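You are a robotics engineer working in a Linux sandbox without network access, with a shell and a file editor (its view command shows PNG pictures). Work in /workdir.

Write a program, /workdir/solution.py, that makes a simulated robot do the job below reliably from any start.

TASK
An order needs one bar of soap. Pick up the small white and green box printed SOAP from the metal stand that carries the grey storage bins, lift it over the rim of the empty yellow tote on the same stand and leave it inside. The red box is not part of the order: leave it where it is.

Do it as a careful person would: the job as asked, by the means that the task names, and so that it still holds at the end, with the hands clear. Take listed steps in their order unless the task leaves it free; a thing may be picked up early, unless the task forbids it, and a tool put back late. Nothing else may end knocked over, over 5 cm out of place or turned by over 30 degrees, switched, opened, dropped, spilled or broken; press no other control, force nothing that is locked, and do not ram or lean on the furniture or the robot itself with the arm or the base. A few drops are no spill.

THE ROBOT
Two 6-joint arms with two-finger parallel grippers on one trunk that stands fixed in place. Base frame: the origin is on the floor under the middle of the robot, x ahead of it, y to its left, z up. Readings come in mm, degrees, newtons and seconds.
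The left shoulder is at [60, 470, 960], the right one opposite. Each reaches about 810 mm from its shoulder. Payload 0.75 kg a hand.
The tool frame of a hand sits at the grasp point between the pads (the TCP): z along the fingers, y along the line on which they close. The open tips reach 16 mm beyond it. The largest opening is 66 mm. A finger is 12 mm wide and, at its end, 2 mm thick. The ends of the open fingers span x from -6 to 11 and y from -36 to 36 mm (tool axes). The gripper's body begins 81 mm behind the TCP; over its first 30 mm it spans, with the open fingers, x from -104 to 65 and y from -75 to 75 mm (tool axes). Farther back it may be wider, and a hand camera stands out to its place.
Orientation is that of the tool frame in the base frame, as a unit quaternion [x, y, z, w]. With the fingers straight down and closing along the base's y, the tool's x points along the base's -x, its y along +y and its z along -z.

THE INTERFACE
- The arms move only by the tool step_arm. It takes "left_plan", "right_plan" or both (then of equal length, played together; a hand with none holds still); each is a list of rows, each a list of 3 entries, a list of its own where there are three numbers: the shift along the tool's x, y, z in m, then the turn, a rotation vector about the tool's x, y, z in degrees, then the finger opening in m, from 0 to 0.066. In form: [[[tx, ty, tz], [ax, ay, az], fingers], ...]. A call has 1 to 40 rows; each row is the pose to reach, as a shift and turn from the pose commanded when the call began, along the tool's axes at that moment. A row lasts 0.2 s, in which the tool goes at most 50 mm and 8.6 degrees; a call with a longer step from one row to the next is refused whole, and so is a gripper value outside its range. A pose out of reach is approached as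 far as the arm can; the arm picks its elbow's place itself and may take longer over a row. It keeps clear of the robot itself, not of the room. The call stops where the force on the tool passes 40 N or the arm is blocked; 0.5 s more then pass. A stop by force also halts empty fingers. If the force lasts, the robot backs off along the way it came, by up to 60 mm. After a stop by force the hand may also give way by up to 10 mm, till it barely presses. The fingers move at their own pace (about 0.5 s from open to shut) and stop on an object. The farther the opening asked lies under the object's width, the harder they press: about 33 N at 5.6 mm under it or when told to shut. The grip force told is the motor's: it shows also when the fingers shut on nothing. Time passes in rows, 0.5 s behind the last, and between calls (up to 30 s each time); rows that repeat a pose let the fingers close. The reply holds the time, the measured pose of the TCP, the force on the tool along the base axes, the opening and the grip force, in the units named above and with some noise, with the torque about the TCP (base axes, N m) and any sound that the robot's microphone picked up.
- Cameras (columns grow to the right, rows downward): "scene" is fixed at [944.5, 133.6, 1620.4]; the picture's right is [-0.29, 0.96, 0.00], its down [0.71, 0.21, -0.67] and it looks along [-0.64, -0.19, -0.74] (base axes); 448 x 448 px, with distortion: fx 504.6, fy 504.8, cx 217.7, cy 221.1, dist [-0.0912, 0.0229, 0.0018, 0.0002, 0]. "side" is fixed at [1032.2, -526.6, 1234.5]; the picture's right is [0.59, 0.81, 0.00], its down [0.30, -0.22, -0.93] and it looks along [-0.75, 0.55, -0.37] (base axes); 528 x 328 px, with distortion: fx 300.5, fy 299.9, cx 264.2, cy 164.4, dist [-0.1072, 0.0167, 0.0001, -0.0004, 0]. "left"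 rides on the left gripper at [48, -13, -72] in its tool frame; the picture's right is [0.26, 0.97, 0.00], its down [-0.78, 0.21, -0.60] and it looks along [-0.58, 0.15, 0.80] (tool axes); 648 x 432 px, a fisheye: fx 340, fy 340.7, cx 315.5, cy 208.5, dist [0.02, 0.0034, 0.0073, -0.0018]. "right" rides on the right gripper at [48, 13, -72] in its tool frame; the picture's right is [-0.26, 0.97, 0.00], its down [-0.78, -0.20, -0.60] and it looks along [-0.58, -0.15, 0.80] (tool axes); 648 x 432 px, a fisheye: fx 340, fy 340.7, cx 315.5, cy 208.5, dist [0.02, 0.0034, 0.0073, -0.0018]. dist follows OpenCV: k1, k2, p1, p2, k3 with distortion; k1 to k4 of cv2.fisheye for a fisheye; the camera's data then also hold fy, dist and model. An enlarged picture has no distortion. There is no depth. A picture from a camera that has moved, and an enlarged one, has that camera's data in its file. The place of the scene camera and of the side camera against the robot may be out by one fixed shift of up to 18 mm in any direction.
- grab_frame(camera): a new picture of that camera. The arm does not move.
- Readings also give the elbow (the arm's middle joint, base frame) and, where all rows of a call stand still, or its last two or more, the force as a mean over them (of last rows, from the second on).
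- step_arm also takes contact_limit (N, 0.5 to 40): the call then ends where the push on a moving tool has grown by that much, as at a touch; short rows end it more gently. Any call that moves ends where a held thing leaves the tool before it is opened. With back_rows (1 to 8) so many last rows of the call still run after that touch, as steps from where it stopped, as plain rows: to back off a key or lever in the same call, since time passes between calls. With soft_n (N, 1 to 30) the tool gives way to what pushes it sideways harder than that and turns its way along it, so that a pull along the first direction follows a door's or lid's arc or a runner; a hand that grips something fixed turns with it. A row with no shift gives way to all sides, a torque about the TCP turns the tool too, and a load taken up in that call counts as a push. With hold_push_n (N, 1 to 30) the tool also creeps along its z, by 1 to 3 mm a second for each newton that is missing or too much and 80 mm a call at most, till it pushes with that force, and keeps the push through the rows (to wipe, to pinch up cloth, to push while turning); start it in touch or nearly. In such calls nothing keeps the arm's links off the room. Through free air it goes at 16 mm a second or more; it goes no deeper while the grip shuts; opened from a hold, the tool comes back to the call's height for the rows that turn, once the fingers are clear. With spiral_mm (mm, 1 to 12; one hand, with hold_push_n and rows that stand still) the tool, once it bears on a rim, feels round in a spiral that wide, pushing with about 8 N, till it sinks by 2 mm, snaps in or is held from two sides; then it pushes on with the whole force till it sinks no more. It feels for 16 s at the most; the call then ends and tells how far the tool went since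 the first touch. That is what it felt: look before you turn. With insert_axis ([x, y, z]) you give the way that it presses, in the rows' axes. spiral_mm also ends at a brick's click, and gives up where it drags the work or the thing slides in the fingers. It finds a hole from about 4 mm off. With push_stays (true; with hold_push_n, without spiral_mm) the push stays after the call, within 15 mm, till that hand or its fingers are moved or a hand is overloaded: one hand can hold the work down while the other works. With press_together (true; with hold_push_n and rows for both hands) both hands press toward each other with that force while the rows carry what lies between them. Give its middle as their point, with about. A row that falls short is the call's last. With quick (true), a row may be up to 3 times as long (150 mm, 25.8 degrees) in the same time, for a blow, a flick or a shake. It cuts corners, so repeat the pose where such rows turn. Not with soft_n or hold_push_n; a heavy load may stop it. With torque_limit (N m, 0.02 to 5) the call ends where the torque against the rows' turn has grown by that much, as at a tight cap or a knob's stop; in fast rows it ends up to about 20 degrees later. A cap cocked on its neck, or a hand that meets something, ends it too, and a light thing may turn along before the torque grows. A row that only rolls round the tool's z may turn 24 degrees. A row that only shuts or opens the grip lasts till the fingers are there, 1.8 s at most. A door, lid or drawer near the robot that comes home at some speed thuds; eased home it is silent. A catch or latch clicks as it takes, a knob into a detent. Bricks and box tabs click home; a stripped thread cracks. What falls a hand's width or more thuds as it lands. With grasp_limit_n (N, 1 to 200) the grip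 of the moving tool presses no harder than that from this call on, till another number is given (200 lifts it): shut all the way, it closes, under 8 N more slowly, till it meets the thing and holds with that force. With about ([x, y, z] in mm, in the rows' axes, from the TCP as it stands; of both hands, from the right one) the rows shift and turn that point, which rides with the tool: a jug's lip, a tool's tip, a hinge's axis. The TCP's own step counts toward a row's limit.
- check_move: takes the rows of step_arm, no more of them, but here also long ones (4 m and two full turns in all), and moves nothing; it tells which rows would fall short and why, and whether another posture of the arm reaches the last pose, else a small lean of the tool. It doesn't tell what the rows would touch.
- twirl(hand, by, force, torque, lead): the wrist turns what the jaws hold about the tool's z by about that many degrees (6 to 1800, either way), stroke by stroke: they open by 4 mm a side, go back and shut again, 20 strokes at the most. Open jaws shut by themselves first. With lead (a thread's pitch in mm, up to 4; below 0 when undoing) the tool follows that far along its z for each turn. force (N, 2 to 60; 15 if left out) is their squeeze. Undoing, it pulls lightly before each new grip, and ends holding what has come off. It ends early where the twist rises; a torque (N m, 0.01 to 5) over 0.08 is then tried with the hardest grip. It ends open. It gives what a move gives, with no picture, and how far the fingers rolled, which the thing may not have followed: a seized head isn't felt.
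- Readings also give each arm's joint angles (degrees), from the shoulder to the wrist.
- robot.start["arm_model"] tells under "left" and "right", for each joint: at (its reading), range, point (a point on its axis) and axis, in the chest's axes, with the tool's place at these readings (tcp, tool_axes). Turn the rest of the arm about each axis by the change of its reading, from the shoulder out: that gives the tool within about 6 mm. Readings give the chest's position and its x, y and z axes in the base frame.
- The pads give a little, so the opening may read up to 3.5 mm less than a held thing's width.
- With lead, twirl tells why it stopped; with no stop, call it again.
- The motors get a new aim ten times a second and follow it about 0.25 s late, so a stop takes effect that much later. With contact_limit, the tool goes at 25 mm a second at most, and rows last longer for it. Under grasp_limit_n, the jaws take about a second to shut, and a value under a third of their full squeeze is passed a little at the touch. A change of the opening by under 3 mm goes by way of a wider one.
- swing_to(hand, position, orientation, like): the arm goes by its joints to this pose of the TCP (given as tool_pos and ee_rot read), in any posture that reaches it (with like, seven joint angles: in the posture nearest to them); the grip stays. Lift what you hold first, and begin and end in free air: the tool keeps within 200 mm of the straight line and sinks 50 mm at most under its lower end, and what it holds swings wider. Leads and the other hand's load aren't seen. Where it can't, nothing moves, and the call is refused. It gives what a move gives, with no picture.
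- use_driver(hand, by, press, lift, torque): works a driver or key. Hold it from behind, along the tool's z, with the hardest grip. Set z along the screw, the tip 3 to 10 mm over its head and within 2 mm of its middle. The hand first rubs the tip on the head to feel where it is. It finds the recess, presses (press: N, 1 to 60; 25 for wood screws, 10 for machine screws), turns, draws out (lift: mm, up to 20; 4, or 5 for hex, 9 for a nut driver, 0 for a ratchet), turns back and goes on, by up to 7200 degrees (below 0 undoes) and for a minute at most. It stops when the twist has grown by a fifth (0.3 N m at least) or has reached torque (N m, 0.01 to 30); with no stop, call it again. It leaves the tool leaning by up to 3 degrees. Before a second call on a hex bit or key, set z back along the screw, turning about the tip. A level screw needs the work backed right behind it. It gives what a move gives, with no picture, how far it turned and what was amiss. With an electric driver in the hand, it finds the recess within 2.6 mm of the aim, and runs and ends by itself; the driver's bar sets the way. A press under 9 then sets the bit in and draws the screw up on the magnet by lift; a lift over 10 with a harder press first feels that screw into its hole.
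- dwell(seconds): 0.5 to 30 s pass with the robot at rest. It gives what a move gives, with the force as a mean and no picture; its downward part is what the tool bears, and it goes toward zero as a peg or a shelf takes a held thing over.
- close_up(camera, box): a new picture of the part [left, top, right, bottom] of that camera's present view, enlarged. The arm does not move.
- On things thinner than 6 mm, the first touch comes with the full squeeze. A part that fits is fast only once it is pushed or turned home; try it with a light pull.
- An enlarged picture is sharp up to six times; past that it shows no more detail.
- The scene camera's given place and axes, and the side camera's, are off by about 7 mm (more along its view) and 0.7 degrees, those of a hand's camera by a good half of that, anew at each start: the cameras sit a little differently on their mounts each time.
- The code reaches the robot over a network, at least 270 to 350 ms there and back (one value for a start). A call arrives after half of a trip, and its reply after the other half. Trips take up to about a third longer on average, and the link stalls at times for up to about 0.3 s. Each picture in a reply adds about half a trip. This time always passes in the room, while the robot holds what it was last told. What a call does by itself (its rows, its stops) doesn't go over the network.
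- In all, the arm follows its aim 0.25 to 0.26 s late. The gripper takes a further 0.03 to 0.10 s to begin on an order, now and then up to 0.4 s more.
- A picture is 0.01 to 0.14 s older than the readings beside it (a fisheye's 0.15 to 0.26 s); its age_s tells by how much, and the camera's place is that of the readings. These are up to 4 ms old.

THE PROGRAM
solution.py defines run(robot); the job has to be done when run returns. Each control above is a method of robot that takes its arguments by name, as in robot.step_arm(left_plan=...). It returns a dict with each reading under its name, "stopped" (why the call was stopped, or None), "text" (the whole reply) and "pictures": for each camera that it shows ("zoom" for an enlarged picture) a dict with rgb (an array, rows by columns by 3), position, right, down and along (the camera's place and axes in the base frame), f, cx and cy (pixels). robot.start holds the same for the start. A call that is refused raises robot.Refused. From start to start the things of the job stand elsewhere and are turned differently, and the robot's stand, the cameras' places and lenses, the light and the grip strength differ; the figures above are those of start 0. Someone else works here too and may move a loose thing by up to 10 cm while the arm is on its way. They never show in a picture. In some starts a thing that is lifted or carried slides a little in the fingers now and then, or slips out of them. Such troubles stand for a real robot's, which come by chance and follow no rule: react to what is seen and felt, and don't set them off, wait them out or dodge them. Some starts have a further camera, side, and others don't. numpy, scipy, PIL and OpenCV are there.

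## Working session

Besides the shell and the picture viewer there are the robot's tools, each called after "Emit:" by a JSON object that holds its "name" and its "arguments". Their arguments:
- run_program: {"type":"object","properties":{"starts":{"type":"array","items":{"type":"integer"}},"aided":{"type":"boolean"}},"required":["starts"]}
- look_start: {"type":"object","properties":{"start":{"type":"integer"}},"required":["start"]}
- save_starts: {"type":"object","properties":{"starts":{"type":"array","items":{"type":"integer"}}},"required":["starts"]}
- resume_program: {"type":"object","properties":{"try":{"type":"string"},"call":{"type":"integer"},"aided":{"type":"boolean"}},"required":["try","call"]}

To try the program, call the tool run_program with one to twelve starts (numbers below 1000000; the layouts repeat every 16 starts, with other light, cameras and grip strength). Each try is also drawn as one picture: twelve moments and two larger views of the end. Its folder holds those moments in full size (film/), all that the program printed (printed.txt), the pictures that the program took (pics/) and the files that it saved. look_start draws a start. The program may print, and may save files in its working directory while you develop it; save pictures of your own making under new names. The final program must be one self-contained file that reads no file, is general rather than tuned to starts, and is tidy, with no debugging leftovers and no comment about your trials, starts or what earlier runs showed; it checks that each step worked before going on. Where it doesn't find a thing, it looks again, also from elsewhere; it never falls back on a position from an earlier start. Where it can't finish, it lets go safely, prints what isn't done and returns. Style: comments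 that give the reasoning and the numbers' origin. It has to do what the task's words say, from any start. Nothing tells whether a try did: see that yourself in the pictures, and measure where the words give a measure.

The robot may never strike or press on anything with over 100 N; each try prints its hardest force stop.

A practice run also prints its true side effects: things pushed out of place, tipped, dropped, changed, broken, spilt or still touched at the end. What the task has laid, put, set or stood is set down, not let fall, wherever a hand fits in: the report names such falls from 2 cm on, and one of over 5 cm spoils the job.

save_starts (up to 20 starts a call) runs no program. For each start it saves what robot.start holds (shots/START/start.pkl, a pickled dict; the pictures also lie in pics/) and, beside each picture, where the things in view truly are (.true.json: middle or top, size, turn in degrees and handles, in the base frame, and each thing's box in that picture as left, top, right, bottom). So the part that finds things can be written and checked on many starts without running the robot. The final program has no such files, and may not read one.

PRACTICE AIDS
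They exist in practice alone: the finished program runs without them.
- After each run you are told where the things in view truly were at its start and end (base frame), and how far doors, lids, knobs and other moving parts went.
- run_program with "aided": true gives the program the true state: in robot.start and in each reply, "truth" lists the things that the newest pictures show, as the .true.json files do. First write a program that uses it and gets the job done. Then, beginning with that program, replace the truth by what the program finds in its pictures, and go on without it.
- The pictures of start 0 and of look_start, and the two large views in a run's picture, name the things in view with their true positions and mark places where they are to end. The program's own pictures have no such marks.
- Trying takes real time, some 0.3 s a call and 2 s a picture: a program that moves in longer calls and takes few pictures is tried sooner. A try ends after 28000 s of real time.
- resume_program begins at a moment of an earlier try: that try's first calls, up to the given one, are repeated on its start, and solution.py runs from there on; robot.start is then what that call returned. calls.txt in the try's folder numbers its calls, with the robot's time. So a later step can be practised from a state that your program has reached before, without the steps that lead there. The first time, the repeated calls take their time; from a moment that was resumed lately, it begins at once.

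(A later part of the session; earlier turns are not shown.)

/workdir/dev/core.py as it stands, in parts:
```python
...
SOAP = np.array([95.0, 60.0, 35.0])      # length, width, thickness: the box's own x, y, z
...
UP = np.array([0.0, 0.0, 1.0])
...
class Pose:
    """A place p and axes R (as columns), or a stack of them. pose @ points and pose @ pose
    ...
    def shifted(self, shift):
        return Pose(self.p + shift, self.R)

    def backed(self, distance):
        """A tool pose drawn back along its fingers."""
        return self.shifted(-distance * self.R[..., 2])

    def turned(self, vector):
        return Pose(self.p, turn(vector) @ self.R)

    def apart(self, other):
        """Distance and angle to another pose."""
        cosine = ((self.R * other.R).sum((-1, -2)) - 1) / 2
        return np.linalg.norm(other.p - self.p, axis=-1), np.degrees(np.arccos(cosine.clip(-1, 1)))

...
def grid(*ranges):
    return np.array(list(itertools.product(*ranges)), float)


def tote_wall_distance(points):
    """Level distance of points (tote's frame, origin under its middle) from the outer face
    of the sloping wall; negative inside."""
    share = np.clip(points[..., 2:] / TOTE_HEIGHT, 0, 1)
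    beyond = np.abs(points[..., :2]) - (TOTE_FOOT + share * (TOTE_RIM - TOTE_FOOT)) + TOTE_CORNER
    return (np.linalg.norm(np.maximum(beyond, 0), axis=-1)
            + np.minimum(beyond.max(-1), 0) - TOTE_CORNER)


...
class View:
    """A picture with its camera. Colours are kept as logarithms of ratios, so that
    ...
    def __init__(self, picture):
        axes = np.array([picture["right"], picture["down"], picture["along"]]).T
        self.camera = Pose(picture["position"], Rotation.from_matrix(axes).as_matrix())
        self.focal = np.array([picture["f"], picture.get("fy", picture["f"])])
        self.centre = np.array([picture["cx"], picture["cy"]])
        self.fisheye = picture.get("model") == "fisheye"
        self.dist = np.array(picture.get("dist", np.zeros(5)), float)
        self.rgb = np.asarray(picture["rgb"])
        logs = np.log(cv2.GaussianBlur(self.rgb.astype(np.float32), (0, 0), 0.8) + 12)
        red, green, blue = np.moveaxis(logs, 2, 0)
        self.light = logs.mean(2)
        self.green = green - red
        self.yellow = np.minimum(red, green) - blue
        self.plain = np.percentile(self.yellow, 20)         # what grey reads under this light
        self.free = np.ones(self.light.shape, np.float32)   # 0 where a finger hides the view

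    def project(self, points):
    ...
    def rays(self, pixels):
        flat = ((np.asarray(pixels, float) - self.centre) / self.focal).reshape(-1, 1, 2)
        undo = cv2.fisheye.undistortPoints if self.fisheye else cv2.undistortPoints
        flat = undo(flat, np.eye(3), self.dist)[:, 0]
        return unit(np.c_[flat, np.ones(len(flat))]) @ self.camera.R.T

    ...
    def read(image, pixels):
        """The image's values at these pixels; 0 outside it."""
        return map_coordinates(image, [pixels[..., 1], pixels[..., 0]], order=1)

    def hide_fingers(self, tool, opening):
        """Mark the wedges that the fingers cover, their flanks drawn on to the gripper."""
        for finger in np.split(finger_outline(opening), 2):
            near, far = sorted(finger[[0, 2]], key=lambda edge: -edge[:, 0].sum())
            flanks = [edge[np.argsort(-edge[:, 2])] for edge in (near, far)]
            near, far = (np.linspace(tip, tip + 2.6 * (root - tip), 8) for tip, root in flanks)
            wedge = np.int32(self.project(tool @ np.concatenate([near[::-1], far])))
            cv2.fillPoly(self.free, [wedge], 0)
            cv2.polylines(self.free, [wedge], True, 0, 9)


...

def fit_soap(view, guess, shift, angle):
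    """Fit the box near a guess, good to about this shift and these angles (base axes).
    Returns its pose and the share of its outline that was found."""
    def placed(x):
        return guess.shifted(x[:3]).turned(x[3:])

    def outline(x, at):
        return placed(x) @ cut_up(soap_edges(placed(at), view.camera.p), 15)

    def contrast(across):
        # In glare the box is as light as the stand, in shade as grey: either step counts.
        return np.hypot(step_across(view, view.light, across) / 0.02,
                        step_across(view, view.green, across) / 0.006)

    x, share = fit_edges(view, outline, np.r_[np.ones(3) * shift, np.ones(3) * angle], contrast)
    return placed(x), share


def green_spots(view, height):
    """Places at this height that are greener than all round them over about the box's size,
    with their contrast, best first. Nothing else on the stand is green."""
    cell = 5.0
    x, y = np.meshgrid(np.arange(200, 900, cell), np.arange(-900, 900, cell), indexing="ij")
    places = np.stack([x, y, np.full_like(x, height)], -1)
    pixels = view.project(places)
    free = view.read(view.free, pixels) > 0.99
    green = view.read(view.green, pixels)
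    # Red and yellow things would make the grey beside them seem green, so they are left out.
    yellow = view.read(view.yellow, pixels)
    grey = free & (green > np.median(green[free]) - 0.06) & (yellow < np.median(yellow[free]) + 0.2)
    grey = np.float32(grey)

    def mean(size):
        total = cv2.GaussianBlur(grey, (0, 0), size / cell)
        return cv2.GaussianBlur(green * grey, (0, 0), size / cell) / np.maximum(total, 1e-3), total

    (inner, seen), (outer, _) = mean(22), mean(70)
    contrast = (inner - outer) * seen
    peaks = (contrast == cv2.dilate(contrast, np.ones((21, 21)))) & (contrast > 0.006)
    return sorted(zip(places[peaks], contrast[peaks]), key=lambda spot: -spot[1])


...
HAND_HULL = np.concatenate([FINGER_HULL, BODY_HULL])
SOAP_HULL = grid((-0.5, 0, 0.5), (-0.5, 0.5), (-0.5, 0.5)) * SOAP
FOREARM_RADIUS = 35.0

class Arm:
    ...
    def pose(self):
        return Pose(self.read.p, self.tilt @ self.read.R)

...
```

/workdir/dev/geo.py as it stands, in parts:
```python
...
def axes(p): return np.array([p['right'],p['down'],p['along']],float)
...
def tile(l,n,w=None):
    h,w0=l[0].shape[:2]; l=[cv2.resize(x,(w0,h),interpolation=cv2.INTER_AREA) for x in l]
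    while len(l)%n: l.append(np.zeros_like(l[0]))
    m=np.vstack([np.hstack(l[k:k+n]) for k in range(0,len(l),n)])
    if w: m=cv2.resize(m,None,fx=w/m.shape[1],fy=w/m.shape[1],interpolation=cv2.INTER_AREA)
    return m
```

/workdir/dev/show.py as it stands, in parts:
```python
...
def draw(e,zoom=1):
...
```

```bash
cd /workdir/dev; cat p3_job.py; cat shim.py; cat mk.sh; cat show.py
```

```text
# ---------------------------------------------------------------------------- the job

GRIP_DEPTH = 26.0                        # the tips go this far down the box's 35 mm sides


def approach(grip, height):
    """The tool's pose at this height on its way down to a grip. The way slants by 20 degrees
    toward the camera's line of sight, which keeps the whole box in view."""
    way = grip.R @ [-0.34, 0, 0.94]
    return grip.shifted(height * way / way[..., 2:])


class Job:
    def __init__(self, robot):
        self.robot = robot
        self.arms = [Arm(robot, "left"), Arm(robot, "right")]
        self.fixed = [name for name in ("scene", "side") if name in robot.start["pictures"]]
        self.tote = None                 # its origin lies on the stand, under its middle

    @property
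    def stand(self):
        return self.tote.p[2]

    @property
    def rim(self):
        return self.stand + TOTE_HEIGHT

    def fixed_views(self):
        for name in self.fixed:
            yield View(self.robot.grab_frame(camera=name)["pictures"][name])

    def nearest_arm(self, place):
        return min(self.arms, key=lambda arm: np.linalg.norm(place - arm.shoulder))

    def other(self, arm):
        return self.arms[arm is self.arms[0]]

    # ------------------------------------------------------------------ room to move

    def gap(self, points, inside=False):
        """How far points are from the tote, outside it or, if so asked, inside."""
        points = self.tote.inverse() @ points
        level = tote_wall_distance(points)
        level = -level - TOTE_WALL if inside else level
        over = points[..., 2] - TOTE_HEIGHT
        return np.where((level > 0) & (over > 0), np.hypot(level, over), np.maximum(level, over))

    def clearance(self, arm, poses, inside=False):
        """The least gap that the hand and forearm keep to the tote, and the gripper's body to
        the things on the stand, which are up to 50 mm high. For a stack of poses."""
        hull = poses[:, None] @ HAND_HULL
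        wrist, elbow = poses.backed(arm.hand).p, arm.posture(poses)[0]
        forearm = np.linspace(wrist, elbow, 12, axis=1)
        beside = np.maximum(self.gap(forearm), self.gap(forearm, inside))
        return np.min([self.gap(hull, inside).min(1), beside.min(1) - FOREARM_RADIUS,
                       hull[:, len(FINGER_HULL):, 2].min(1) - self.stand - 35], 0)

    def passable(self, arm, *poses, margin=20, inside=False):
        """Whether the arm can follow straight ways through these poses, clear of the tote."""
        way = Pose.stack([poses[0]] + [pose for a, b in zip(poses, poses[1:])
                                       for pose in a.way_to(b, 20, 6)])
        _, rolls, strain = arm.posture(way)
        room = self.clearance(arm, way, inside)
        # A way may begin in a tight spot as long as it gets no tighter.
        return (strain.max() <= max(1, strain[0] + 0.05) and room.min() >= min(margin, room[0] - 3)
                and np.abs(np.diff(rolls, axis=0)).max() < 30)

    def route(self, arm, start, goal, margin=20):
        """Waypoints from start to goal: straight, or else up, across above the rim and down."""
        high = max(self.rim + 80, start.p[2], goal.p[2])
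        over_start, over_goal = (pose.shifted((high - pose.p[2]) * UP) for pose in (start, goal))
        # Drawn in toward the shoulder, a stretched arm can rise further.
        inward = unit((arm.shoulder - start.p) * [1, 1, 0]) * 60
        for way in ([goal], [over_start, goal], [over_start.shifted(inward), goal], [over_goal, goal],
                    [over_start, over_goal, goal], [over_start.shifted(inward), over_goal, goal]):
            if self.passable(arm, start, *way, margin=margin):
                return way
        return None

    def travel(self, arm, goals, costs, margin=20):
        """Go to the cheapest of these goals that there is a route to. Returns its index."""
        strain = arm.posture(goals)[2]
        fit = (strain < 1) & (self.clearance(arm, goals) > margin)
        for index in sorted(np.flatnonzero(fit), key=lambda i: costs[i] + strain[i])[:40]:
            way = self.route(arm, arm.pose, goals[index], margin)
            if way:
                for pose in way:
                    arm.reach(pose)
                return index
        raise Trouble("the %s arm has no clear way" % arm.side)

    def look_at(self, arm, place, distance, heading=0):
        """Bring a hand's camera to see a place from about this distance and compass heading,
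        with the fingers well above the rim, and take a picture."""
        goals, costs = [], []
        for yaw, pitch, farther in grid(range(-90, 91, 15), (-15, 0, 15, 30), (0, 50, 100, 170)):
            axes = turn((heading + yaw) * UP) @ turn([0, -pitch, 0]) @ tool_axes(-UP, [0, 1, 0])
            # The camera sits at x 48, z -72; 28 degrees off the fingers it sees just past their tips.
            sight = np.array([48, 0, -72]) + (distance + farther) * np.array([-0.47, 0, 0.88])
            goals.append(Pose(place - axes @ sight, axes))
            costs.append(abs(yaw) / 60 + abs(pitch) / 40 + farther / 100)
        goals = Pose.stack(goals)
        self.travel(arm, goals, np.array(costs) + 9 * (goals.p[:, 2] < self.rim + 40), margin=35)
        return arm.look()

    # ------------------------------------------------------------------ finding things

    def find_tote(self):
        """Find the tote roughly from afar, then closely with the hand on its side."""
        for view in itertools.chain(self.fixed_views(), (arm.look() for arm in self.arms)):
            rough = find_tote(view)
            if rough is None:
                continue
            self.tote = rough
            arm = self.nearest_arm(rough.p)
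            for heading in (0, -35 * np.sign(arm.shoulder[1])):
                view = self.look_at(arm, rough @ [0, 0, TOTE_HEIGHT], 340, heading)
                if arm.held is None and arm.calibrate():
                    view = arm.look()
                tote, share = fit_rim(view, rough, 20, 2.5)
                note("rim", arm.side, tote.p, share)
                if share > 0.55:
                    self.tote = tote
                    return
        raise Trouble("the tote was not found")

    def find_soap(self):
        """Find the box on the stand. Returns the arm that looks at it and the box's pose."""
        spots = [spot for view in self.fixed_views() for spot in green_spots(view, self.stand + 25)[:2]]
        places = [place for place, _ in sorted(spots, key=lambda spot: -spot[1])]
        places += [self.tote @ [0, y, 25] for y in (-320, 320, -520, 520)]
        for place in places:
            arm = self.nearest_arm(place)
            try:
                view = self.look_at(arm, place, 340)
            except Trouble:
                continue
            if not arm.calibrate():
                continue
            view = arm.look()
            for spot, contrast in green_spots(view, self.stand + 25)[:2]:
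                soap, share = find_resting_soap(view, spot, self.stand)
                note("spot", spot, contrast, soap.p, turn_of(soap.R), share)
                if share > 0.5:
                    return arm, soap
        raise Trouble("the soap was not found")

    def see_resting(self, arm, soap, shift, angle):
        """Fit the resting box anew, and learn from its lying level how the hand truly leans."""
        seen, share = fit_soap(arm.look(), soap, shift, angle)
        note("resting", seen.p, turn_of(seen.R), share)
        if share < 0.5:
            raise Trouble("the soap is no longer where it was")
        in_hand = arm.pose.inverse() @ seen
        arm.tilt = turn(turn_between(upright_axis(seen)[1], UP)) @ arm.tilt
        return arm.pose @ in_hand

    # ------------------------------------------------------------------ picking up

    def plan_pick(self, arm, soap):
        """The best grip on the resting box, as the tool's pose in the box's frame."""
        upright, up = upright_axis(soap)
        up = soap.R.T @ up
        across = np.eye(3)[1 if upright == 2 else 2]
        grips, costs = [], []
        for sign, pitch, roll in grid((1, -1), range(-40, 41, 5), (-10, -5, 0, 5, 10)):
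            closing = sign * across
            along = np.cross(closing, up)
            axes = turn(roll * along) @ turn(-pitch * closing) @ tool_axes(-up, closing)
            # The fingertips (their middle is at x 3.7) hold it halfway along, so that it hangs even.
            tips = (SOAP[upright] / 2 - GRIP_DEPTH) * up
            grips.append(Pose(tips - axes @ [3.7, 0, TIP], axes))
            # Leaning by 20 degrees lengthens the reach and leaves one end free for the other hand.
            costs.append(abs(abs(pitch) - 20) / 10 + (pitch < 0) / 2 + abs(roll) / 4)
        goals = soap @ Pose.stack(grips)
        hovers = approach(goals, 90)
        room = np.minimum(self.clearance(arm, goals), self.clearance(arm, hovers))
        strain = np.maximum(arm.posture(goals)[2], arm.posture(hovers)[2])
        costs = np.array(costs) + strain + np.clip(30 - room, 0, None) / 8 + arm.pose.apart(goals)[1] / 120
        for index in np.argsort(costs):
            if room[index] > 8 and strain[index] < 1:
                way = self.route(arm, arm.pose, hovers[index], margin=8)
                if way:
                    note("pick", turn_of(grips[index].R), room[index], strain[index], len(way))
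                    return grips[index], way
        raise Trouble("no grip on the soap is within reach")

    def pick(self, arm, soap):
        soap = self.see_resting(arm, soap, 5, 2.5)
        grip, way = self.plan_pick(arm, soap)
        for pose in way:
            arm.reach(pose)
        soap = self.see_resting(arm, soap, 10, 3)
        # The fingers clear the box by only 3 mm a side, so the camera steers them to just over
        # its top. The hand only ever sinks: turning back would first cross the joints' friction.
        for over in (34, 20, 12, 8, 6, 5, 4, 4, 3, 3):
            arm.move(approach(soap @ grip, GRIP_DEPTH + over))
            soap = self.see_resting(arm, soap, 4, 2)
            off = (soap @ grip).p - arm.pose.p
            note("off", off, off @ arm.pose.R[:, 1], arm.pose.apart(soap @ grip)[1])
            if -off[2] < GRIP_DEPTH + 9 and abs(off @ arm.pose.R[:, 1]) < 1.0:
                break
        # First just past the top edge: should a finger land on it, the soft arm presses little.
        for height in (GRIP_DEPTH - 12, 0):
            arm.move(approach(soap @ grip, height))
            soap = self.see_resting(arm, soap, 4, 2)
            note("in", (soap @ grip).p - arm.pose.p)
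            if arm.pose.p[2] - (soap @ grip).p[2] > height + 8:
                raise Trouble("the fingers did not get down beside the soap")
        arm.set_grip(0)
        width = np.abs(grip.R[:, 1]).round() @ SOAP
        if not width - 6 < arm.opening < width + 3:
            raise Trouble("the fingers did not close on the soap")
        arm.held = grip.inverse()
        self.see_held(arm)

    def see_held(self, arm):
        """Fit the box anew in the hand, where it may have slid."""
        seen, share = fit_soap(arm.look(), arm.pose @ arm.held, 4, 4)
        held = arm.pose.inverse() @ seen
        note("held", arm.side, held.p, held.apart(arm.held), share)
        if share > 0.5:
            arm.held = held

    # ------------------------------------------------------------------ handing over

    def plan_handover(self, giver, taker):
        """Where to hand the box over: the giver's route and the taker's grip (box's frame)."""
        # The taker closes on the thickness, which leaves 15 mm of play, at the end that is
        # farther from the giver's wrist. Held there, the box hangs far below the hand.
        end = -np.sign((giver.held.inverse() @ [0, 0, -giver.hand])[0])
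        grips = [Pose([end * (SOAP[0] / 2 - 12), 0, 0], tool_axes([-end, 0, 0], [0, 0, sign]))
                 for sign in (1, -1)]
        start = giver.pose
        inward = -90 * np.sign(taker.shoulder[1])
        axes = [turn((inward + yaw) * UP) @ turn([0, -pitch, 0]) @ turn(roll * UP)
                @ tool_axes(-UP, [0, 1, 0])
                for yaw, pitch, roll in grid(range(-60, 61, 15), (30, 45, 60, 75), range(0, 360, 15))]
        # Over the opening, so that the box would end up in the tote even if it slipped.
        spots = grid((-45, -20, 10), range(-130, 131, 26), (TOTE_HEIGHT + 80, TOTE_HEIGHT + 110))
        takes = Pose(np.repeat(self.tote @ spots, len(axes), 0), np.tile(axes, (len(spots), 1, 1)))
        takes = takes @ Pose([0, 0, -35])
        plans = []
        for grip in grips:
            if cdist(grip @ HAND_HULL, giver.held.inverse() @ BODY_HULL).min() < 20:
                continue
            gives = takes @ (giver.held @ grip).inverse()
            strains = np.array([taker.posture(takes)[2], taker.posture(takes.backed(110))[2],
                                giver.posture(gives)[2], giver.posture(gives.backed(70))[2]])
            costs = (strains.mean(0) + strains.max(0) + np.repeat(np.abs(spots[:, 0]), len(axes)) / 100
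                     + (start.apart(gives)[1] + taker.pose.apart(takes)[1]) / 150
                     + (takes.p[:, 2] - self.rim) / 200)
            plans += [(costs[i], gives[i], takes[i], grip) for i in np.argsort(costs)[:150]
                      if strains[:, i].max() < 0.9]
        for cost, give, take, grip in sorted(plans, key=lambda plan: plan[0]):
            if min(self.clearance(giver, give[None]), self.clearance(taker, take[None])) < 35:
                continue
            # Straight up until the box is higher than the rim, and only then across.
            raised = start.shifted(max(0, self.rim + 85 - start.p[2]) * UP)
            for inward in (0, 40, 80):
                top = raised.shifted(unit((giver.shoulder - start.p) * [1, 0, 0]) * inward)
                if (self.passable(giver, start, top, margin=8) and self.passable(giver, top, give, margin=30)
                        and self.passable(taker, taker.pose, take.backed(110), take)):
                    note("handover", cost, give.p, give.R[:, 2], take.p, take.R[:, 2], inward)
                    return [top, give], grip
        raise Trouble("there is no place to hand the soap over")

    def hand_over(self, giver, taker):
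        way, grip = self.plan_handover(giver, taker)
        taker.reach((way[-1] @ giver.held @ grip).backed(110))
        giver.reach(way[0])
        giver.tilt = np.eye(3)           # the lean seen at the stand does not hold up here
        giver.reach(way[1])
        self.see_held(giver)
        soap = giver.pose @ giver.held
        for distance, shift in ((85, 10), (55, 4), (42, 3)):
            taker.reach((soap @ grip).backed(distance), within=5)
            soap, share = fit_soap(taker.look(), soap, shift, 4)
            note("offered", soap.p, soap.apart(giver.pose @ giver.held), share)
            if share < 0.4:
                raise Trouble("the soap is not seen in the other hand")
        taker.reach(soap @ grip, within=4)
        taker.set_grip(0)
        if not SOAP[2] - 6 < taker.opening < SOAP[2] + 5:
            raise Trouble("the second hand did not close on the soap")
        taker.held, giver.held = taker.pose.inverse() @ soap, None
        giver.set_grip(OPEN)
        giver.reach(giver.pose.backed(70))
        self.see_held(taker)

    # ------------------------------------------------------------------ setting down

    def plan_set_down(self, arm):
        """The tool's poses above the rim and with the box standing on the tote's floor."""
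        held = arm.held
        downward = held.R[:, 0] * np.sign(held.R[2, 0])      # the box's length, in the tool's axes
        plumb = turn(turn_between(downward, UP))
        goals, costs = [], []
        for yaw, lean in grid(range(-180, 180, 15), (0, 5, 10)):
            axes = (self.tote.R @ turn(yaw * UP) @ turn([0, -lean, 0])
                    @ tool_axes(-UP, [0, 1, 0]) @ plumb)
            foot = (Pose([0, 0, 0], axes) @ held @ SOAP_HULL)[:, 2].min()
            for x, y in grid(range(-30, 31, 5), range(-120, 121, 20)):
                goals.append(Pose(self.tote @ [x, y, TOTE_FLOOR - foot], axes))
                costs.append(lean / 8)
        goals = Pose.stack(goals)
        room, strain = self.clearance(arm, goals, inside=True), arm.posture(goals)[2]
        costs = np.array(costs) + strain - room / 5 + arm.pose.apart(goals)[1] / 150
        for index in [i for i in np.argsort(costs) if room[i] > 10 and strain[i] < 0.9][:200]:
            goal = goals[index]
            # The lowest pose from which the gripper's body sinks straight past the rim.
            above = goal.shifted((self.rim + 45 - (goal @ BODY_HULL)[:, 2].min()) * UP)
            for via in (above.shifted(60 * UP), above.shifted(30 * UP), above):
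                if self.passable(arm, arm.pose, via, above, goal, margin=10, inside=True):
                    note("set down", goal.p, turn_of(goal.R @ tool_axes(-UP, [0, 1, 0]).T), room[index], strain[index], via.p)
                    return via, above, goal
        raise Trouble("the %s hand cannot reach into the tote" % arm.side)

    def set_down(self, arm):
        via, above, goal = self.plan_set_down(arm)
        arm.reach(via)
        tote, share = fit_rim(arm.look(), self.tote, 10, 2.5)
        note("rim", tote.p, share)
        self.see_held(arm)
        arm.reach(above, within=6)
        arm.reach(goal.shifted(25 * UP), within=6)
        stopped = arm.move(goal.shifted(-25 * UP), contact_limit=6)
        note("floor", stopped, arm.pose.p - goal.p)
        arm.held = None
        arm.set_grip(OPEN)
        arm.reach(Pose(via.p, arm.pose.R))
        arm.look()

    def do(self):
        self.find_tote()
        giver, soap = self.find_soap()
        self.pick(giver, soap)
        taker = self.other(giver)
        self.hand_over(giver, taker)
        self.look_at(giver, self.tote @ [0, np.sign(giver.shoulder[1]) * 150, 100], 400, -45 * np.sign(giver.shoulder[1]))
        self.set_down(taker)
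        self.look_at(taker, self.tote @ [0, 0, 50], 400)


def run(robot):
    try:
        Job(robot).do()
    except Trouble as trouble:
        print("Not done:", trouble)


# ---- development shim
import pickle
np.set_printoptions(precision=2, suppress=True, linewidth=170)
_LOG = []
def note(*a):
    print(*[round(float(x), 2) if isinstance(x, (float, np.floating)) else (np.round(x, 1) if isinstance(x, tuple) else x) for x in a])
def _wrap(name):
    f = globals()[name]
    def g(view, *a, **k):
        out = f(view, *a, **k)
        if not _QUIET:
            _LOG.append((name, id(view), (view.camera.p, view.camera.R), [(x.p, x.R) if isinstance(x, Pose) else x for x in a],
                         None if out is None else [(x.p, x.R) if isinstance(x, Pose) else x for x in (out if isinstance(out, tuple) else [out])], view.picture, np.packbits(view.free > 0)))
        return out
    globals()[name] = g
_QUIET = []
for _n in ('fit_soap', 'fit_rim', 'fit_fingers'):
    _wrap(_n)
_frs = find_resting_soap
def find_resting_soap(*a, **k):
    _QUIET.append(1)
    try:
        out = _frs(*a, **k)
    finally:
        _QUIET.pop()
    v = a[0]
    _LOG.append(('fit_soap', id(v), (v.camera.p, v.camera.R), [(a[1], np.eye(3))], [(out[0].p, out[0].R), out[1]], v.picture, np.packbits(v.free > 0)))
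    return out
_vi = View.__init__
def _init(self, picture):
    _vi(self, picture); self.picture = dict(picture)
View.__init__ = _init
class _Robot:
    def __init__(s, r):
        s._r = r; s.start = r.start; s.Refused = r.Refused; s.n = 0
    def __getattr__(s, name):
        def f(**k):
            rep = getattr(s._r, name)(**k); s.n += 1
            if name == 'step_arm':
                for h in ('left', 'right'):
                    if h + '_plan' in k:
                        print('  #%d %s t=%.0f rows=%d' % (s.n, h[0], rep['time'], len(k[h + '_plan'])), rep[h + '_tool_pos'], 'F', np.round(rep[h + '_force']).astype(int), 'o', rep[h + '_opening'], 'J', np.round(np.delete(rep[h + '_joint angles'], 2)).astype(int), rep['stopped'] or '', rep.get('sound', '') or '')
            if rep.get('truth'):
                for t in rep['truth']:
                    if t['name'] in ('soap box', 'open tub') and _SEEN.get(t['name']) != (t['centre'], t['yaw'], t['tilt']):
                        _SEEN[t['name']] = (t['centre'], t['yaw'], t['tilt']); print('      TRUE', t['name'], t['centre'], t['yaw'], t['tilt'], t['foot_top_z'])
            return rep
        return f
_SEEN = {}
_run = run
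def run(robot):
    _LOG.clear(); _SEEN.clear()
    try:
        _run(_Robot(robot))
    finally:
        pickle.dump(_LOG, open('log.pkl', 'wb'))
cd /workdir/dev; cat p1_vision.py p2_arm.py p3_job.py > core.py; cat core.py shim.py > ../solution.py
import sys, pickle, glob
from geo import *
from core import *
def draw(e,zoom=1):
    name,_,cam,args,out,pic,free=e
    v=View(pic); v.camera=Pose(*cam); im=v.rgb[:,:,::-1].copy()
    def lines(edges,P,col):
        for a,b in edges:
            u=v.project(P@np.linspace(a,b,12)); cv2.polylines(im,[np.round(u*16).astype(np.int32)],False,col,1,cv2.LINE_AA,4)
    if name=='fit_soap':
        g=Pose(*args[0]); lines(soap_edges(g,v.camera.p),g,(255,120,0))
        r=Pose(*out[0]); lines(soap_edges(r,v.camera.p),r,(0,0,255))
    elif name=='fit_rim':
        r=Pose(*out[0]); C=[np.r_[TOTE_RIM*s,218] for s in ((1,1),(-1,1),(-1,-1),(1,-1))]; lines(zip(C,C[1:]+C[:1]),r,(0,0,255))
    else:
        v.camera=v.camera@Pose(*out[0]); lines(finger_outline(args[1]),Pose(*args[0]),(0,0,255))
    cv2.putText(im,f'{name} {out[1]:.2f}',(5,420),0,.9,(0,255,255),2)
    return im
if __name__=='__main__':
    d=sorted(glob.glob('/workdir/runs/*'+sys.argv[1]+'*'))[-1]; log=pickle.load(open(d+'/log.pkl','rb'))
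    idx=[i for i,e in enumerate(log) if e[0]!='fit_fingers'] if len(sys.argv)<3 else eval(sys.argv[2])
    l=[]
    for i in idx:
        im=draw(log[i]); cv2.putText(im,str(i),(5,30),0,1,(0,255,255),2); l.append(im)
    n=4 if len(l)>6 else 3 if len(l)>4 else 2
    cv2.imwrite('v.png',tile(l,n,min(1600,648*n)))
```

```bash
cd /workdir/dev; cat ../runs/005_start1/printed.txt; python3 -c "
import pickle; l=pickle.load(open('../runs/005_start1/log.pkl','rb')); print([(i,e[0]) for i,e in enumerate(l)])"; ls ../runs ../runs/005_start1
```

```text
      TRUE soap box [600.0, -250.0, 719.0] 0.0 0 [702.0, 737.0]
      TRUE open tub [560.0, 60.0, 811.0] 0.0 0 [702.0, 920.0]
  #2 l t=2 rows=5 [350.8, 43.6, 1060.4] F [ 11 -22   7] o 66.0 J [ 66  23  62 -27  84  66]  
  #3 l t=4 rows=1 [350.6, 46.1, 1073.5] F [ 10 -22   8] o 66.0 J [ 66  22  63 -28  83  67]  
rim left [556.74  46.   692.29] 0.78
  #9 r t=8 rows=6 [434.9, -270.8, 993.5] F [1 1 7] o 66.0 J [28 13 86  0 81 28]  
spot [ 590.   -260.    717.29] 0.02 [ 593.76 -251.48  712.07] [ 0.3   1.   -2.54] 0.77
resting [ 593.75 -251.38  712.28] [ 0.17  1.26 -2.56] 0.74
pick [  1.23 159.86   6.98] 29.02 0.43 1
  #14 r t=13 rows=6 [519.4, -257.6, 817.0] F [1 1 4] o 66.0 J [27 31 97 -8 34 36]  
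resting [ 602.57 -256.78  715.07] [ 0.31 -0.4  -3.38] 0.73
  #16 r t=15 rows=2 [547.0, -261.7, 776.2] F [-12  -5   4] o 66.0 J [25 39 91 -8 32 35]  
resting [ 602.62 -256.59  716.12] [ 0.49 -0.2  -3.48] 0.74
off [ 53.31   3.31 -52.59] 2.59 0.9
  #18 r t=17 rows=1 [561.6, -261.6, 770.7] F [-13  -4   6] o 66.0 J [24 41 88 -7 31 34]  
resting [ 601.94 -256.74  715.96] [ 0.46  0.22 -3.11] 0.71
off [ 38.47   3.1  -46.89] 1.59 0.63
  #20 r t=18 rows=1 [569.0, -260.6, 760.3] F [-14  -5   5] o 66.0 J [24 43 86 -6 31 33]  
resting [ 602.21 -256.16  716.25] [-0.45 -0.39 -3.44] 0.7
off [ 30.85   3.5  -36.5 ] 1.84 0.6
  #22 r t=20 rows=1 [572.2, -259.8, 758.2] F [-14  -7   6] o 66.0 J [24 44 85 -6 31 33]  
resting [ 602.03 -256.26  716.73] [ 0.96  0.7  -3.08] 0.7
off [ 28.24   1.52 -33.43] 0.52 0.79
  #24 r t=21 rows=1 [588.3, -256.0, 737.8] F [-16  -6   5] o 66.0 J [23 49 79 -5 32 31]  
resting [ 602.44 -255.23  717.58] [-0.15  0.01 -3.53] 0.65
in [ 12.07  -0.47 -12.47]
  #26 r t=23 rows=1 [600.8, -256.7, 725.3] F [-16  -6   6] o 66.0 J [22 53 75 -4 33 30]  
resting [ 601.53 -254.63  717.3 ] [ 0.17 -0.31 -3.1 ] 0.67
in [-1.38  0.74 -0.27]
  #28 r t=25 rows=3 [601.8, -256.8, 724.7] F [-12  -5   6] o 59.8 J [22 53 74 -4 33 30]  
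      TRUE soap box [600.0, -251.0, 720.0] 0.0 0 [702.0, 737.0]
held right [2.08 0.21 8.16] [1.4 2.2] 0.69
handover 1.97 [534.86 -37.61 996.35] [ 0.22  0.79 -0.58] [ 529.04   -2.76 1007.79] [ 0.22 -0.84 -0.5 ] 0
  #30 l t=29 rows=9 [500.9, 91.7, 1075.9] F [-16   7  -3] o 66.0 J [ 28  18  82  60  48 -17]  
      TRUE soap box [601.0, -251.0, 720.0] 0.0 0 [702.0, 737.0]
  #31 l t=30 rows=1 [504.6, 90.1, 1063.7] F [-16   8  -4] o 66.0 J [ 28  20  81  61  48 -18]  
  #32 r t=33 rows=13 [603.2, -257.5, 970.0] F [ 1  0 -9] o 59.8 J [22 36 56 -2 71 28]  
      TRUE soap box [602.0, -254.0, 965.0] -1.0 2 [945.0, 985.0]
  #33 r t=34 rows=2 [602.5, -257.4, 994.6] F [ 2  1 -9] o 59.8 J [22 34 55 -2 72 28]  
      TRUE soap box [602.0, -253.0, 990.0] -2.0 1 [971.0, 1008.0]
  #34 r t=40 rows=22 [534.7, -41.8, 1020.5] F [-18 -11  -4] o 58.7 J [ 31  34  65  52  49 -94]  
      TRUE soap box [533.0, -34.0, 1011.0] 107.0 40 [962.0, 1060.0]
  #35 r t=41 rows=2 [537.1, -35.9, 1002.6] F [2 1 5] o 58.7 J [ 32  35  66  52  46 -96]  
      TRUE soap box [535.0, -28.0, 994.0] 106.0 40 [945.0, 1042.0]
      TRUE soap box [535.0, -28.0, 993.0] 106.0 40 [944.0, 1042.0]
held right [2.82 0.44 8.66] [0.9 3.1] 0.7
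  #37 l t=42 rows=1 [517.1, 70.6, 1059.0] F [-16  10  -4] o 66.0 J [30 25 74 54 48 -9]  
      TRUE soap box [535.0, -28.0, 992.0] 106.0 40 [943.0, 1041.0]
offered [ 565.71  -26.28 1000.25] [27.2  1.6] 0.49
  #39 l t=44 rows=2 [545.6, 50.5, 1049.3] F [-20  12  -4] o 66.0 J [30 32 63 51 50 -5]  
      TRUE soap box [535.0, -28.0, 991.0] 106.0 39 [943.0, 1040.0]
offered [ 568.41  -28.41 1000.65] [29.6  2.4] 0.44
  #41 l t=46 rows=1 [551.2, 32.8, 1043.4] F [-22  12  -5] o 66.0 J [32 37 55 47 52  1]  
offered [ 571.3   -29.29 1003.63] [33.   5.7] 0.43
  #43 l t=48 rows=2 [562.1, -3.7, 1025.7] F [-25  17  -6] o 66.0 J [35 46 41 40 53  6]  
      TRUE soap box [534.0, -28.0, 990.0] 106.0 39 [942.0, 1039.0]
  #44 l t=50 rows=3 [563.0, -4.4, 1025.4] F [-25  18  -5] o 0.0 J [35 46 40 39 53  7]  
Not done: the second hand did not close on the soap
[(0, 'fit_fingers'), (1, 'fit_rim'), (2, 'fit_fingers'), (3, 'fit_soap'), (4, 'fit_soap'), (5, 'fit_soap'), (6, 'fit_soap'), (7, 'fit_soap'), (8, 'fit_soap'), (9, 'fit_soap'), (10, 'fit_soap'), (11, 'fit_soap'), (12, 'fit_soap'), (13, 'fit_soap'), (14, 'fit_soap'), (15, 'fit_soap'), (16, 'fit_soap')]
../runs:
002_start0
004_start1
005_start1

../runs/005_start1:
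calls.txt
film
film.png
log.pkl
pics
printed.txt
solution.py
```

```bash
cd /workdir/dev; python3 show.py 005 "[13,14,15,16]"
```

```text
(no output)
```

View /workdir/dev/v.png

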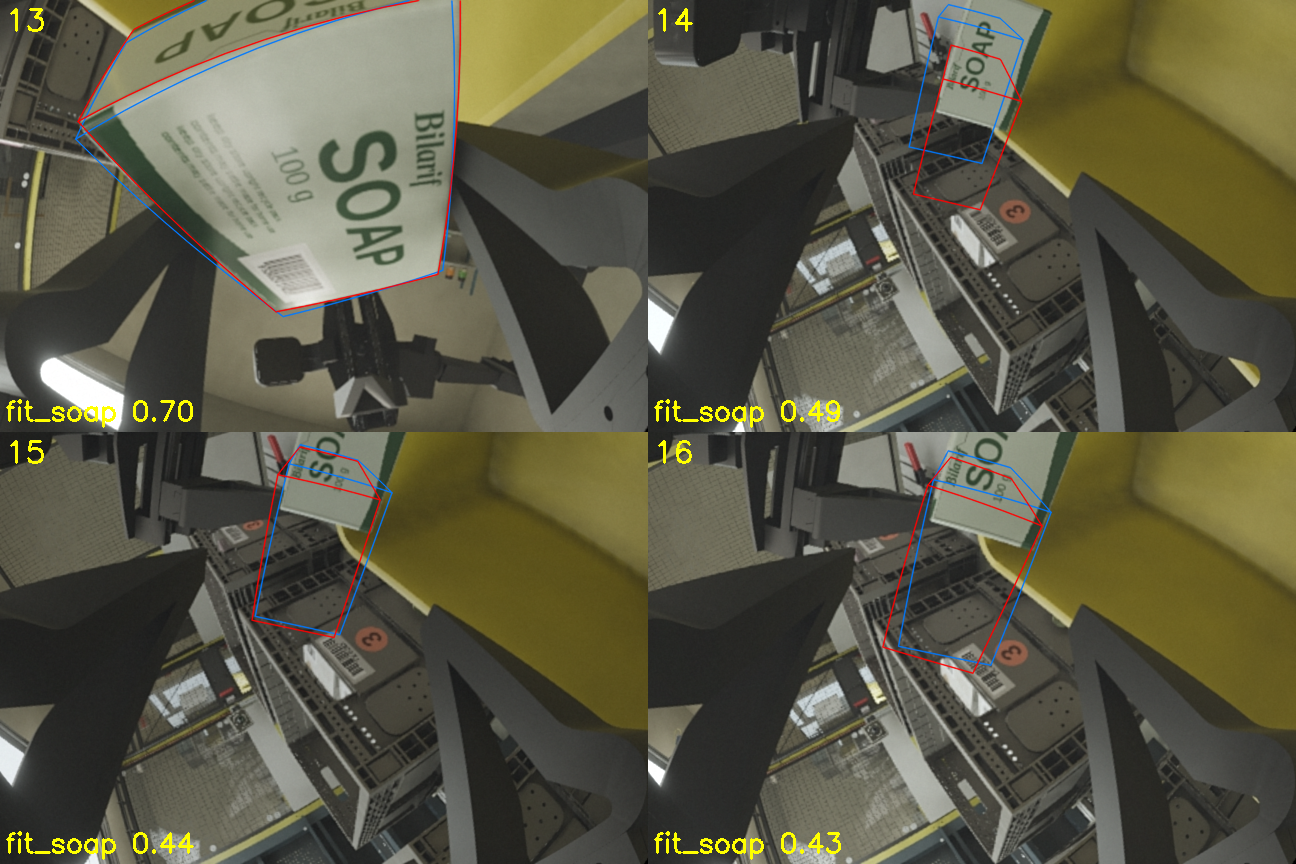

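```bash
cd /workdir/dev; cat geo.py; cat fake.py; cat > t4.py <<'E'
import pickle,sys
from geo import *
from core import *
log=pickle.load(open('../runs/005_start1/log.pkl','rb'))
l=[]
for i in (5,11,13,14,15,16):
    v=View(log[i][5]); g=v.green-np.median(v.green)
    l.append(cv2.applyColorMap(np.uint8(np.clip(g/0.4+0.5,0,1)*255),cv2.COLORMAP_JET))
cv2.imwrite('v.png',tile(l,3,1600))
E
python3 t4.py
```

```text
import numpy as np, cv2, pickle, json, glob, itertools
from scipy.spatial.transform import Rotation as Rot
np.set_printoptions(precision=1, suppress=True, linewidth=160)
def axes(p): return np.array([p['right'],p['down'],p['along']],float)
def proj_c(p,X):
    X=np.asarray(X,float); x,y,z=X[...,0],X[...,1],X[...,2]
    m=p.get('model')
    if m=='fisheye':
        r=np.hypot(x,y)+1e-9; t=np.arctan2(r,z); k=p['dist']; t2=t*t
        s=t*(1+t2*(k[0]+t2*(k[1]+t2*(k[2]+t2*k[3]))))/r; a,b=x*s,y*s
    else:
        a,b=x/z,y/z
        if m=='radial':
            k1,k2,p1,p2,k3=p['dist']; r2=a*a+b*b; g=1+r2*(k1+r2*(k2+r2*k3))
            a,b=a*g+2*p1*a*b+p2*(r2+2*a*a), b*g+p1*(r2+2*b*b)+2*p2*a*b
    return np.stack([p['f']*a+p['cx'],p.get('fy',p['f'])*b+p['cy']],-1)
def proj(p,X): return proj_c(p,(np.asarray(X,float)-p['position'])@axes(p).T)
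def box_edges(size):
    C=np.array(list(itertools.product((-.5,.5),repeat=3)))*size
    return [(C[i],C[j]) for i in range(8) for j in range(i) if (np.abs(C[i]-C[j])>0).sum()==1]
def draw_box(im,p,c,R,size,col=(0,0,255),s=1):
    for a,b in box_edges(np.array(size)):
        P=proj(p,(np.linspace(a,b,12))@R.T+c)
        cv2.polylines(im,[np.round(((P+.5)*s-.5)*16).astype(np.int32)],False,col,1,cv2.LINE_AA,4)
def start(i): return pickle.load(open(f'/workdir/shots/{i}/start.pkl','rb'))
def truth(i):
    th={}
    for f in glob.glob(f'/workdir/shots/{i}/pics/*.true.json'):
        for t in json.load(open(f))['things']: th[t['name']]=t
    return th
def tile(l,n,w=None):
    h,w0=l[0].shape[:2]; l=[cv2.resize(x,(w0,h),interpolation=cv2.INTER_AREA) for x in l]
    while len(l)%n: l.append(np.zeros_like(l[0]))
    m=np.vstack([np.hstack(l[k:k+n]) for k in range(0,len(l),n)])
    if w: m=cv2.resize(m,None,fx=w/m.shape[1],fy=w/m.shape[1],interpolation=cv2.INTER_AREA)
    return m
"""planner-only test with ideal arms"""
import sys, time
from geo import *
import core; from core import *
core.note=lambda *a: print('   ',*a)
class R_:
    def __init__(s,i): s.start=start(i)
def ideal(self,goal,within=0):
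    self.read=Pose(goal.p,self.tilt.T@goal.R); self.aim=self.read
Arm.reach=ideal; Arm.look=lambda s:None
def trial(i,soap=None,tote=None):
    T=truth(i); j=Job(R_(i)); j.tote=tote or Pose(np.array(T['open tub']['centre'])*[1,1,0]+[0,0,702]); soap=soap or Pose(T['soap box']['centre'])
    L,R=j.arms; t0=time.time(); print(i,j.tote.p,soap.p)
    j.look_at(j.nearest_arm(j.tote.p),j.tote@[0,0,218],340); j.look_at(R,soap.p,340); print('    look',L.pose.p,R.pose.p)
    g,way=j.plan_pick(R,soap); R.reach(soap@g); R.held=g.inverse()
    way,grip=j.plan_handover(R,L); R.reach(way[-1]); L.reach(R.pose@R.held@grip); L.held=grip.inverse(); R.held=None
    print('    rolls',R.posture(R.pose)[1:],L.posture(L.pose)[1:])
    R.reach(R.pose.backed(70))
    j.plan_set_down(L); print('    t',time.time()-t0)
if __name__=='__main__':
    for i in (0,1,2,6,7,9,10): trial(i)
```

View /workdir/dev/v.png

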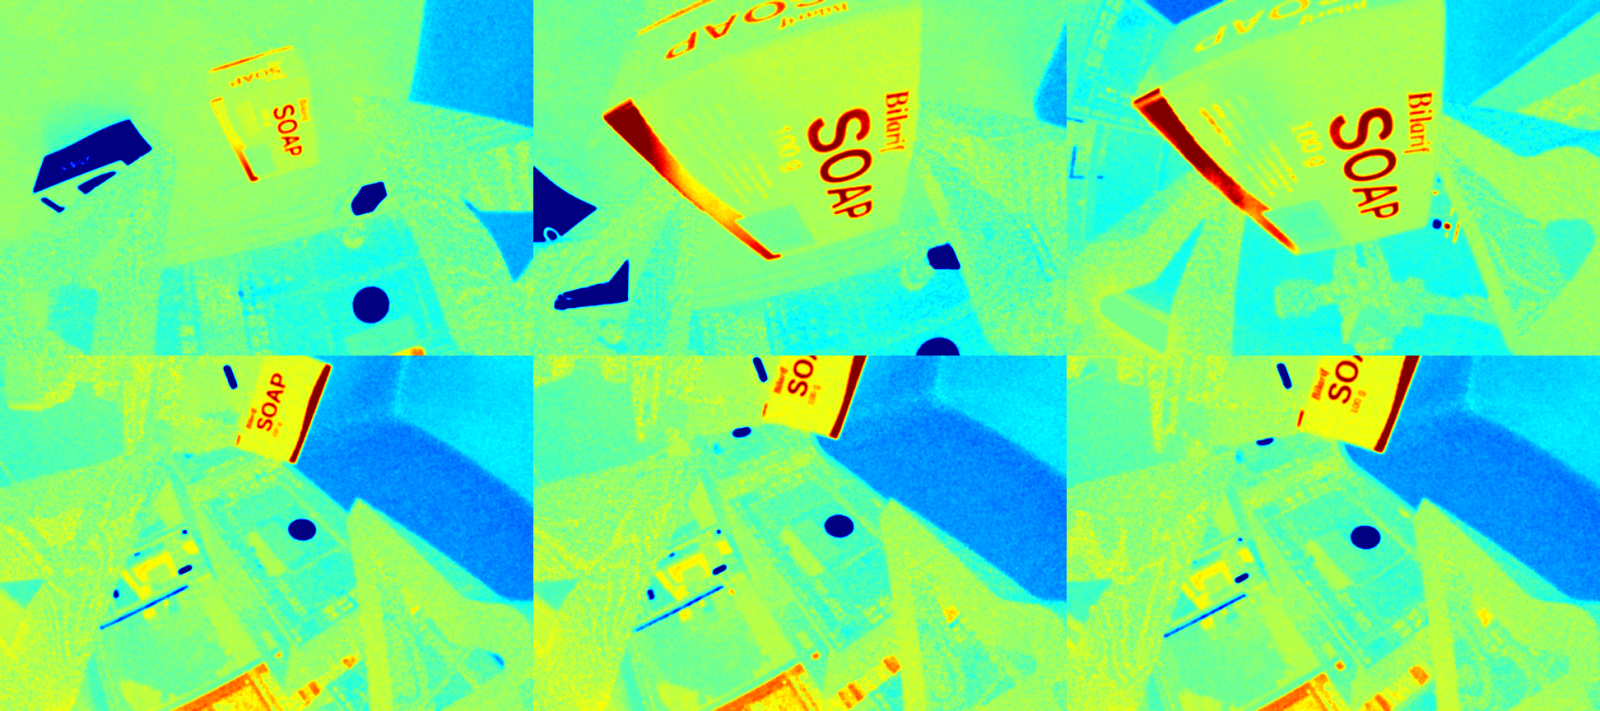

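```bash
cd /workdir/dev; cp p1_vision.py p1_old.py; cp p3_job.py p3_old.py; cp p2_arm.py p2_old.py
python3 - <<'E'
s=open('p1_vision.py').read()
s=s.replace('''    def backed(self, distance):
        """A tool pose drawn back along its fingers."""
        return self.shifted(-distance * self.R[..., 2])
''','''    def backed(self, distance, way=UP):
        """A tool pose drawn back along its fingers, or along this way (tool axes)."""
        return self.shifted(-distance * (self.R @ way))
''')
s=s.replace('''def fit_soap(view, guess, shift, angle):
    """Fit the box near a guess, good to about this shift and these angles (base axes).
    Returns its pose and the share of its outline that was found."""
    def placed(x):
        return guess.shifted(x[:3]).turned(x[3:])
''','''def fit_soap(view, guess, shift, angle, axes=np.eye(3)):
    """Fit the box near a guess, good to about these shifts and angles along these axes.
    Returns its pose and the share of its outline that was found."""
    def placed(x):
        return guess.shifted(axes @ x[:3]).turned(axes @ x[3:])
''')
s=s.replace('''def green_spots(view, height):''','''def greenest_near(view, guess, reach):
    """Slide the box's silhouette over the picture by up to this many mm. Returns the pose at
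    which it is greenest against its surroundings, and by how much."""
    inside = view.silhouette(guess)
    around = cv2.dilate(inside, np.ones((25, 25))) - inside
    if not inside.any():
        return guess, 0.0
    # Yellow and red things count for little, or the grey beside them would seem green.
    green = np.clip(view.green - view.grey, -0.02, 0.12) * view.free
    distance = np.linalg.norm(guess.p - view.camera.p)
    steps = np.linspace(-reach, reach, 2 * (reach // 2) + 1) / distance * view.focal[0]
    shifts = grid(steps, steps)
    inner, outer = (view.read(green, pixels[::len(pixels) // 300 + 1] + shifts[:, None]).mean(1)
                    for pixels in (np.argwhere(mask.T) for mask in (inside, around)))
    best = np.argmax(inner - outer)
    ray = view.rays(view.project(guess.p) + shifts[best])[0]
    return Pose(view.camera.p + distance * ray, guess.R), inner[best] - outer[best]


def green_spots(view, height):''')
s=s.replace('''        self.free = np.ones(self.light.shape, np.float32)   # 0 where a finger hides the view
''','''        self.grey = np.median(self.green[self.yellow < self.plain + 0.15])
        self.free = np.ones(self.light.shape, np.float32)   # 0 where a finger hides the view
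''')
s=s.replace('''    def hide_fingers(self''','''    def silhouette(self, soap):
        """An image that is 1 where the box would show at this pose."""
        mask = np.zeros_like(self.free)
        return cv2.fillConvexPoly(mask, cv2.convexHull(np.int32(self.project(soap @ SOAP_HULL))), 1)

    def hide_fingers(self''')
s=s.replace('''def tote_wall_distance(points):''','''SOAP_HULL = grid((-0.5, 0, 0.5), (-0.5, 0, 0.5), (-0.5, 0.5)) * SOAP


def tote_wall_distance(points):''')
open('p1_vision.py','w').write(s)
s=open('p2_arm.py').read()
s=s.replace('SOAP_HULL = grid((-0.5, 0, 0.5), (-0.5, 0.5), (-0.5, 0.5)) * SOAP\n','')
open('p2_arm.py','w').write(s)
E
sh mk.sh; cat > t4.py <<'E'
import pickle,sys,time
from geo import *
from core import *
import show
log=pickle.load(open('../runs/005_start1/log.pkl','rb'))
l=[]
for i in (5,8,11,13,14):
    e=log[i]; v=View(e[5]); v.camera=Pose(*e[2]); v.free=np.unpackbits(e[6])[:v.free.size].reshape(v.free.shape).astype(np.float32)
    g=Pose(*e[3][0]); t=time.time(); g2,c=greenest_near(v,g,30); t=time.time()-t
    r,s=fit_soap(v,g2,5,5); print(i,g2.p-g.p,c,t,r.p-g.p,r.apart(g),s,greenest_near(v,r,0)[1],greenest_near(v,Pose(*e[4][0]),0)[1])
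    l.append(show.draw(('fit_soap',0,e[2],[(g2.p,g2.R)],[(r.p,r.R),s],e[5],0)))
cv2.imwrite('v.png',tile(l,3,1600))
E
python3 t4.py
```

```text
5 [ 1.1 -6.9  1.5] 0.02443723 0.031163930892944336 [ 2.9 -4.4 -0.8] (np.float64(5.3194762478623066), np.float64(1.06452877327322)) 0.7340386880328872 0.022353563 0.021161586
8 [-0. -0.  0.] 0.022197647 0.01940751075744629 [0.  1.  0.2] (np.float64(1.0466900636704115), np.float64(0.7724645777252569)) 0.7032768673855581 0.019533705 0.023090264
11 [  7.7 -16.8  18. ] 0.025009405 0.023426055908203125 [  6.8 -11.   16.9] (np.float64(21.324406425773198), np.float64(3.1373620251578505)) 0.5127536909389109 0.01728066 0.021910816
13 [-2.   0.3 -0.3] 0.02901392 0.02627277374267578 [-1.  -1.  -1.3] (np.float64(1.9140965763253788), np.float64(3.1475559760128298)) 0.7181310605822705 0.0270745 0.022144191
14 [-11.7   4.8 -16.4] 0.047785316 0.022646427154541016 [-10.1  -0.3 -17.3] (np.float64(20.07727949445737), np.float64(2.3338575037225273)) 0.812736895443248 0.053431377 0.010454282
```

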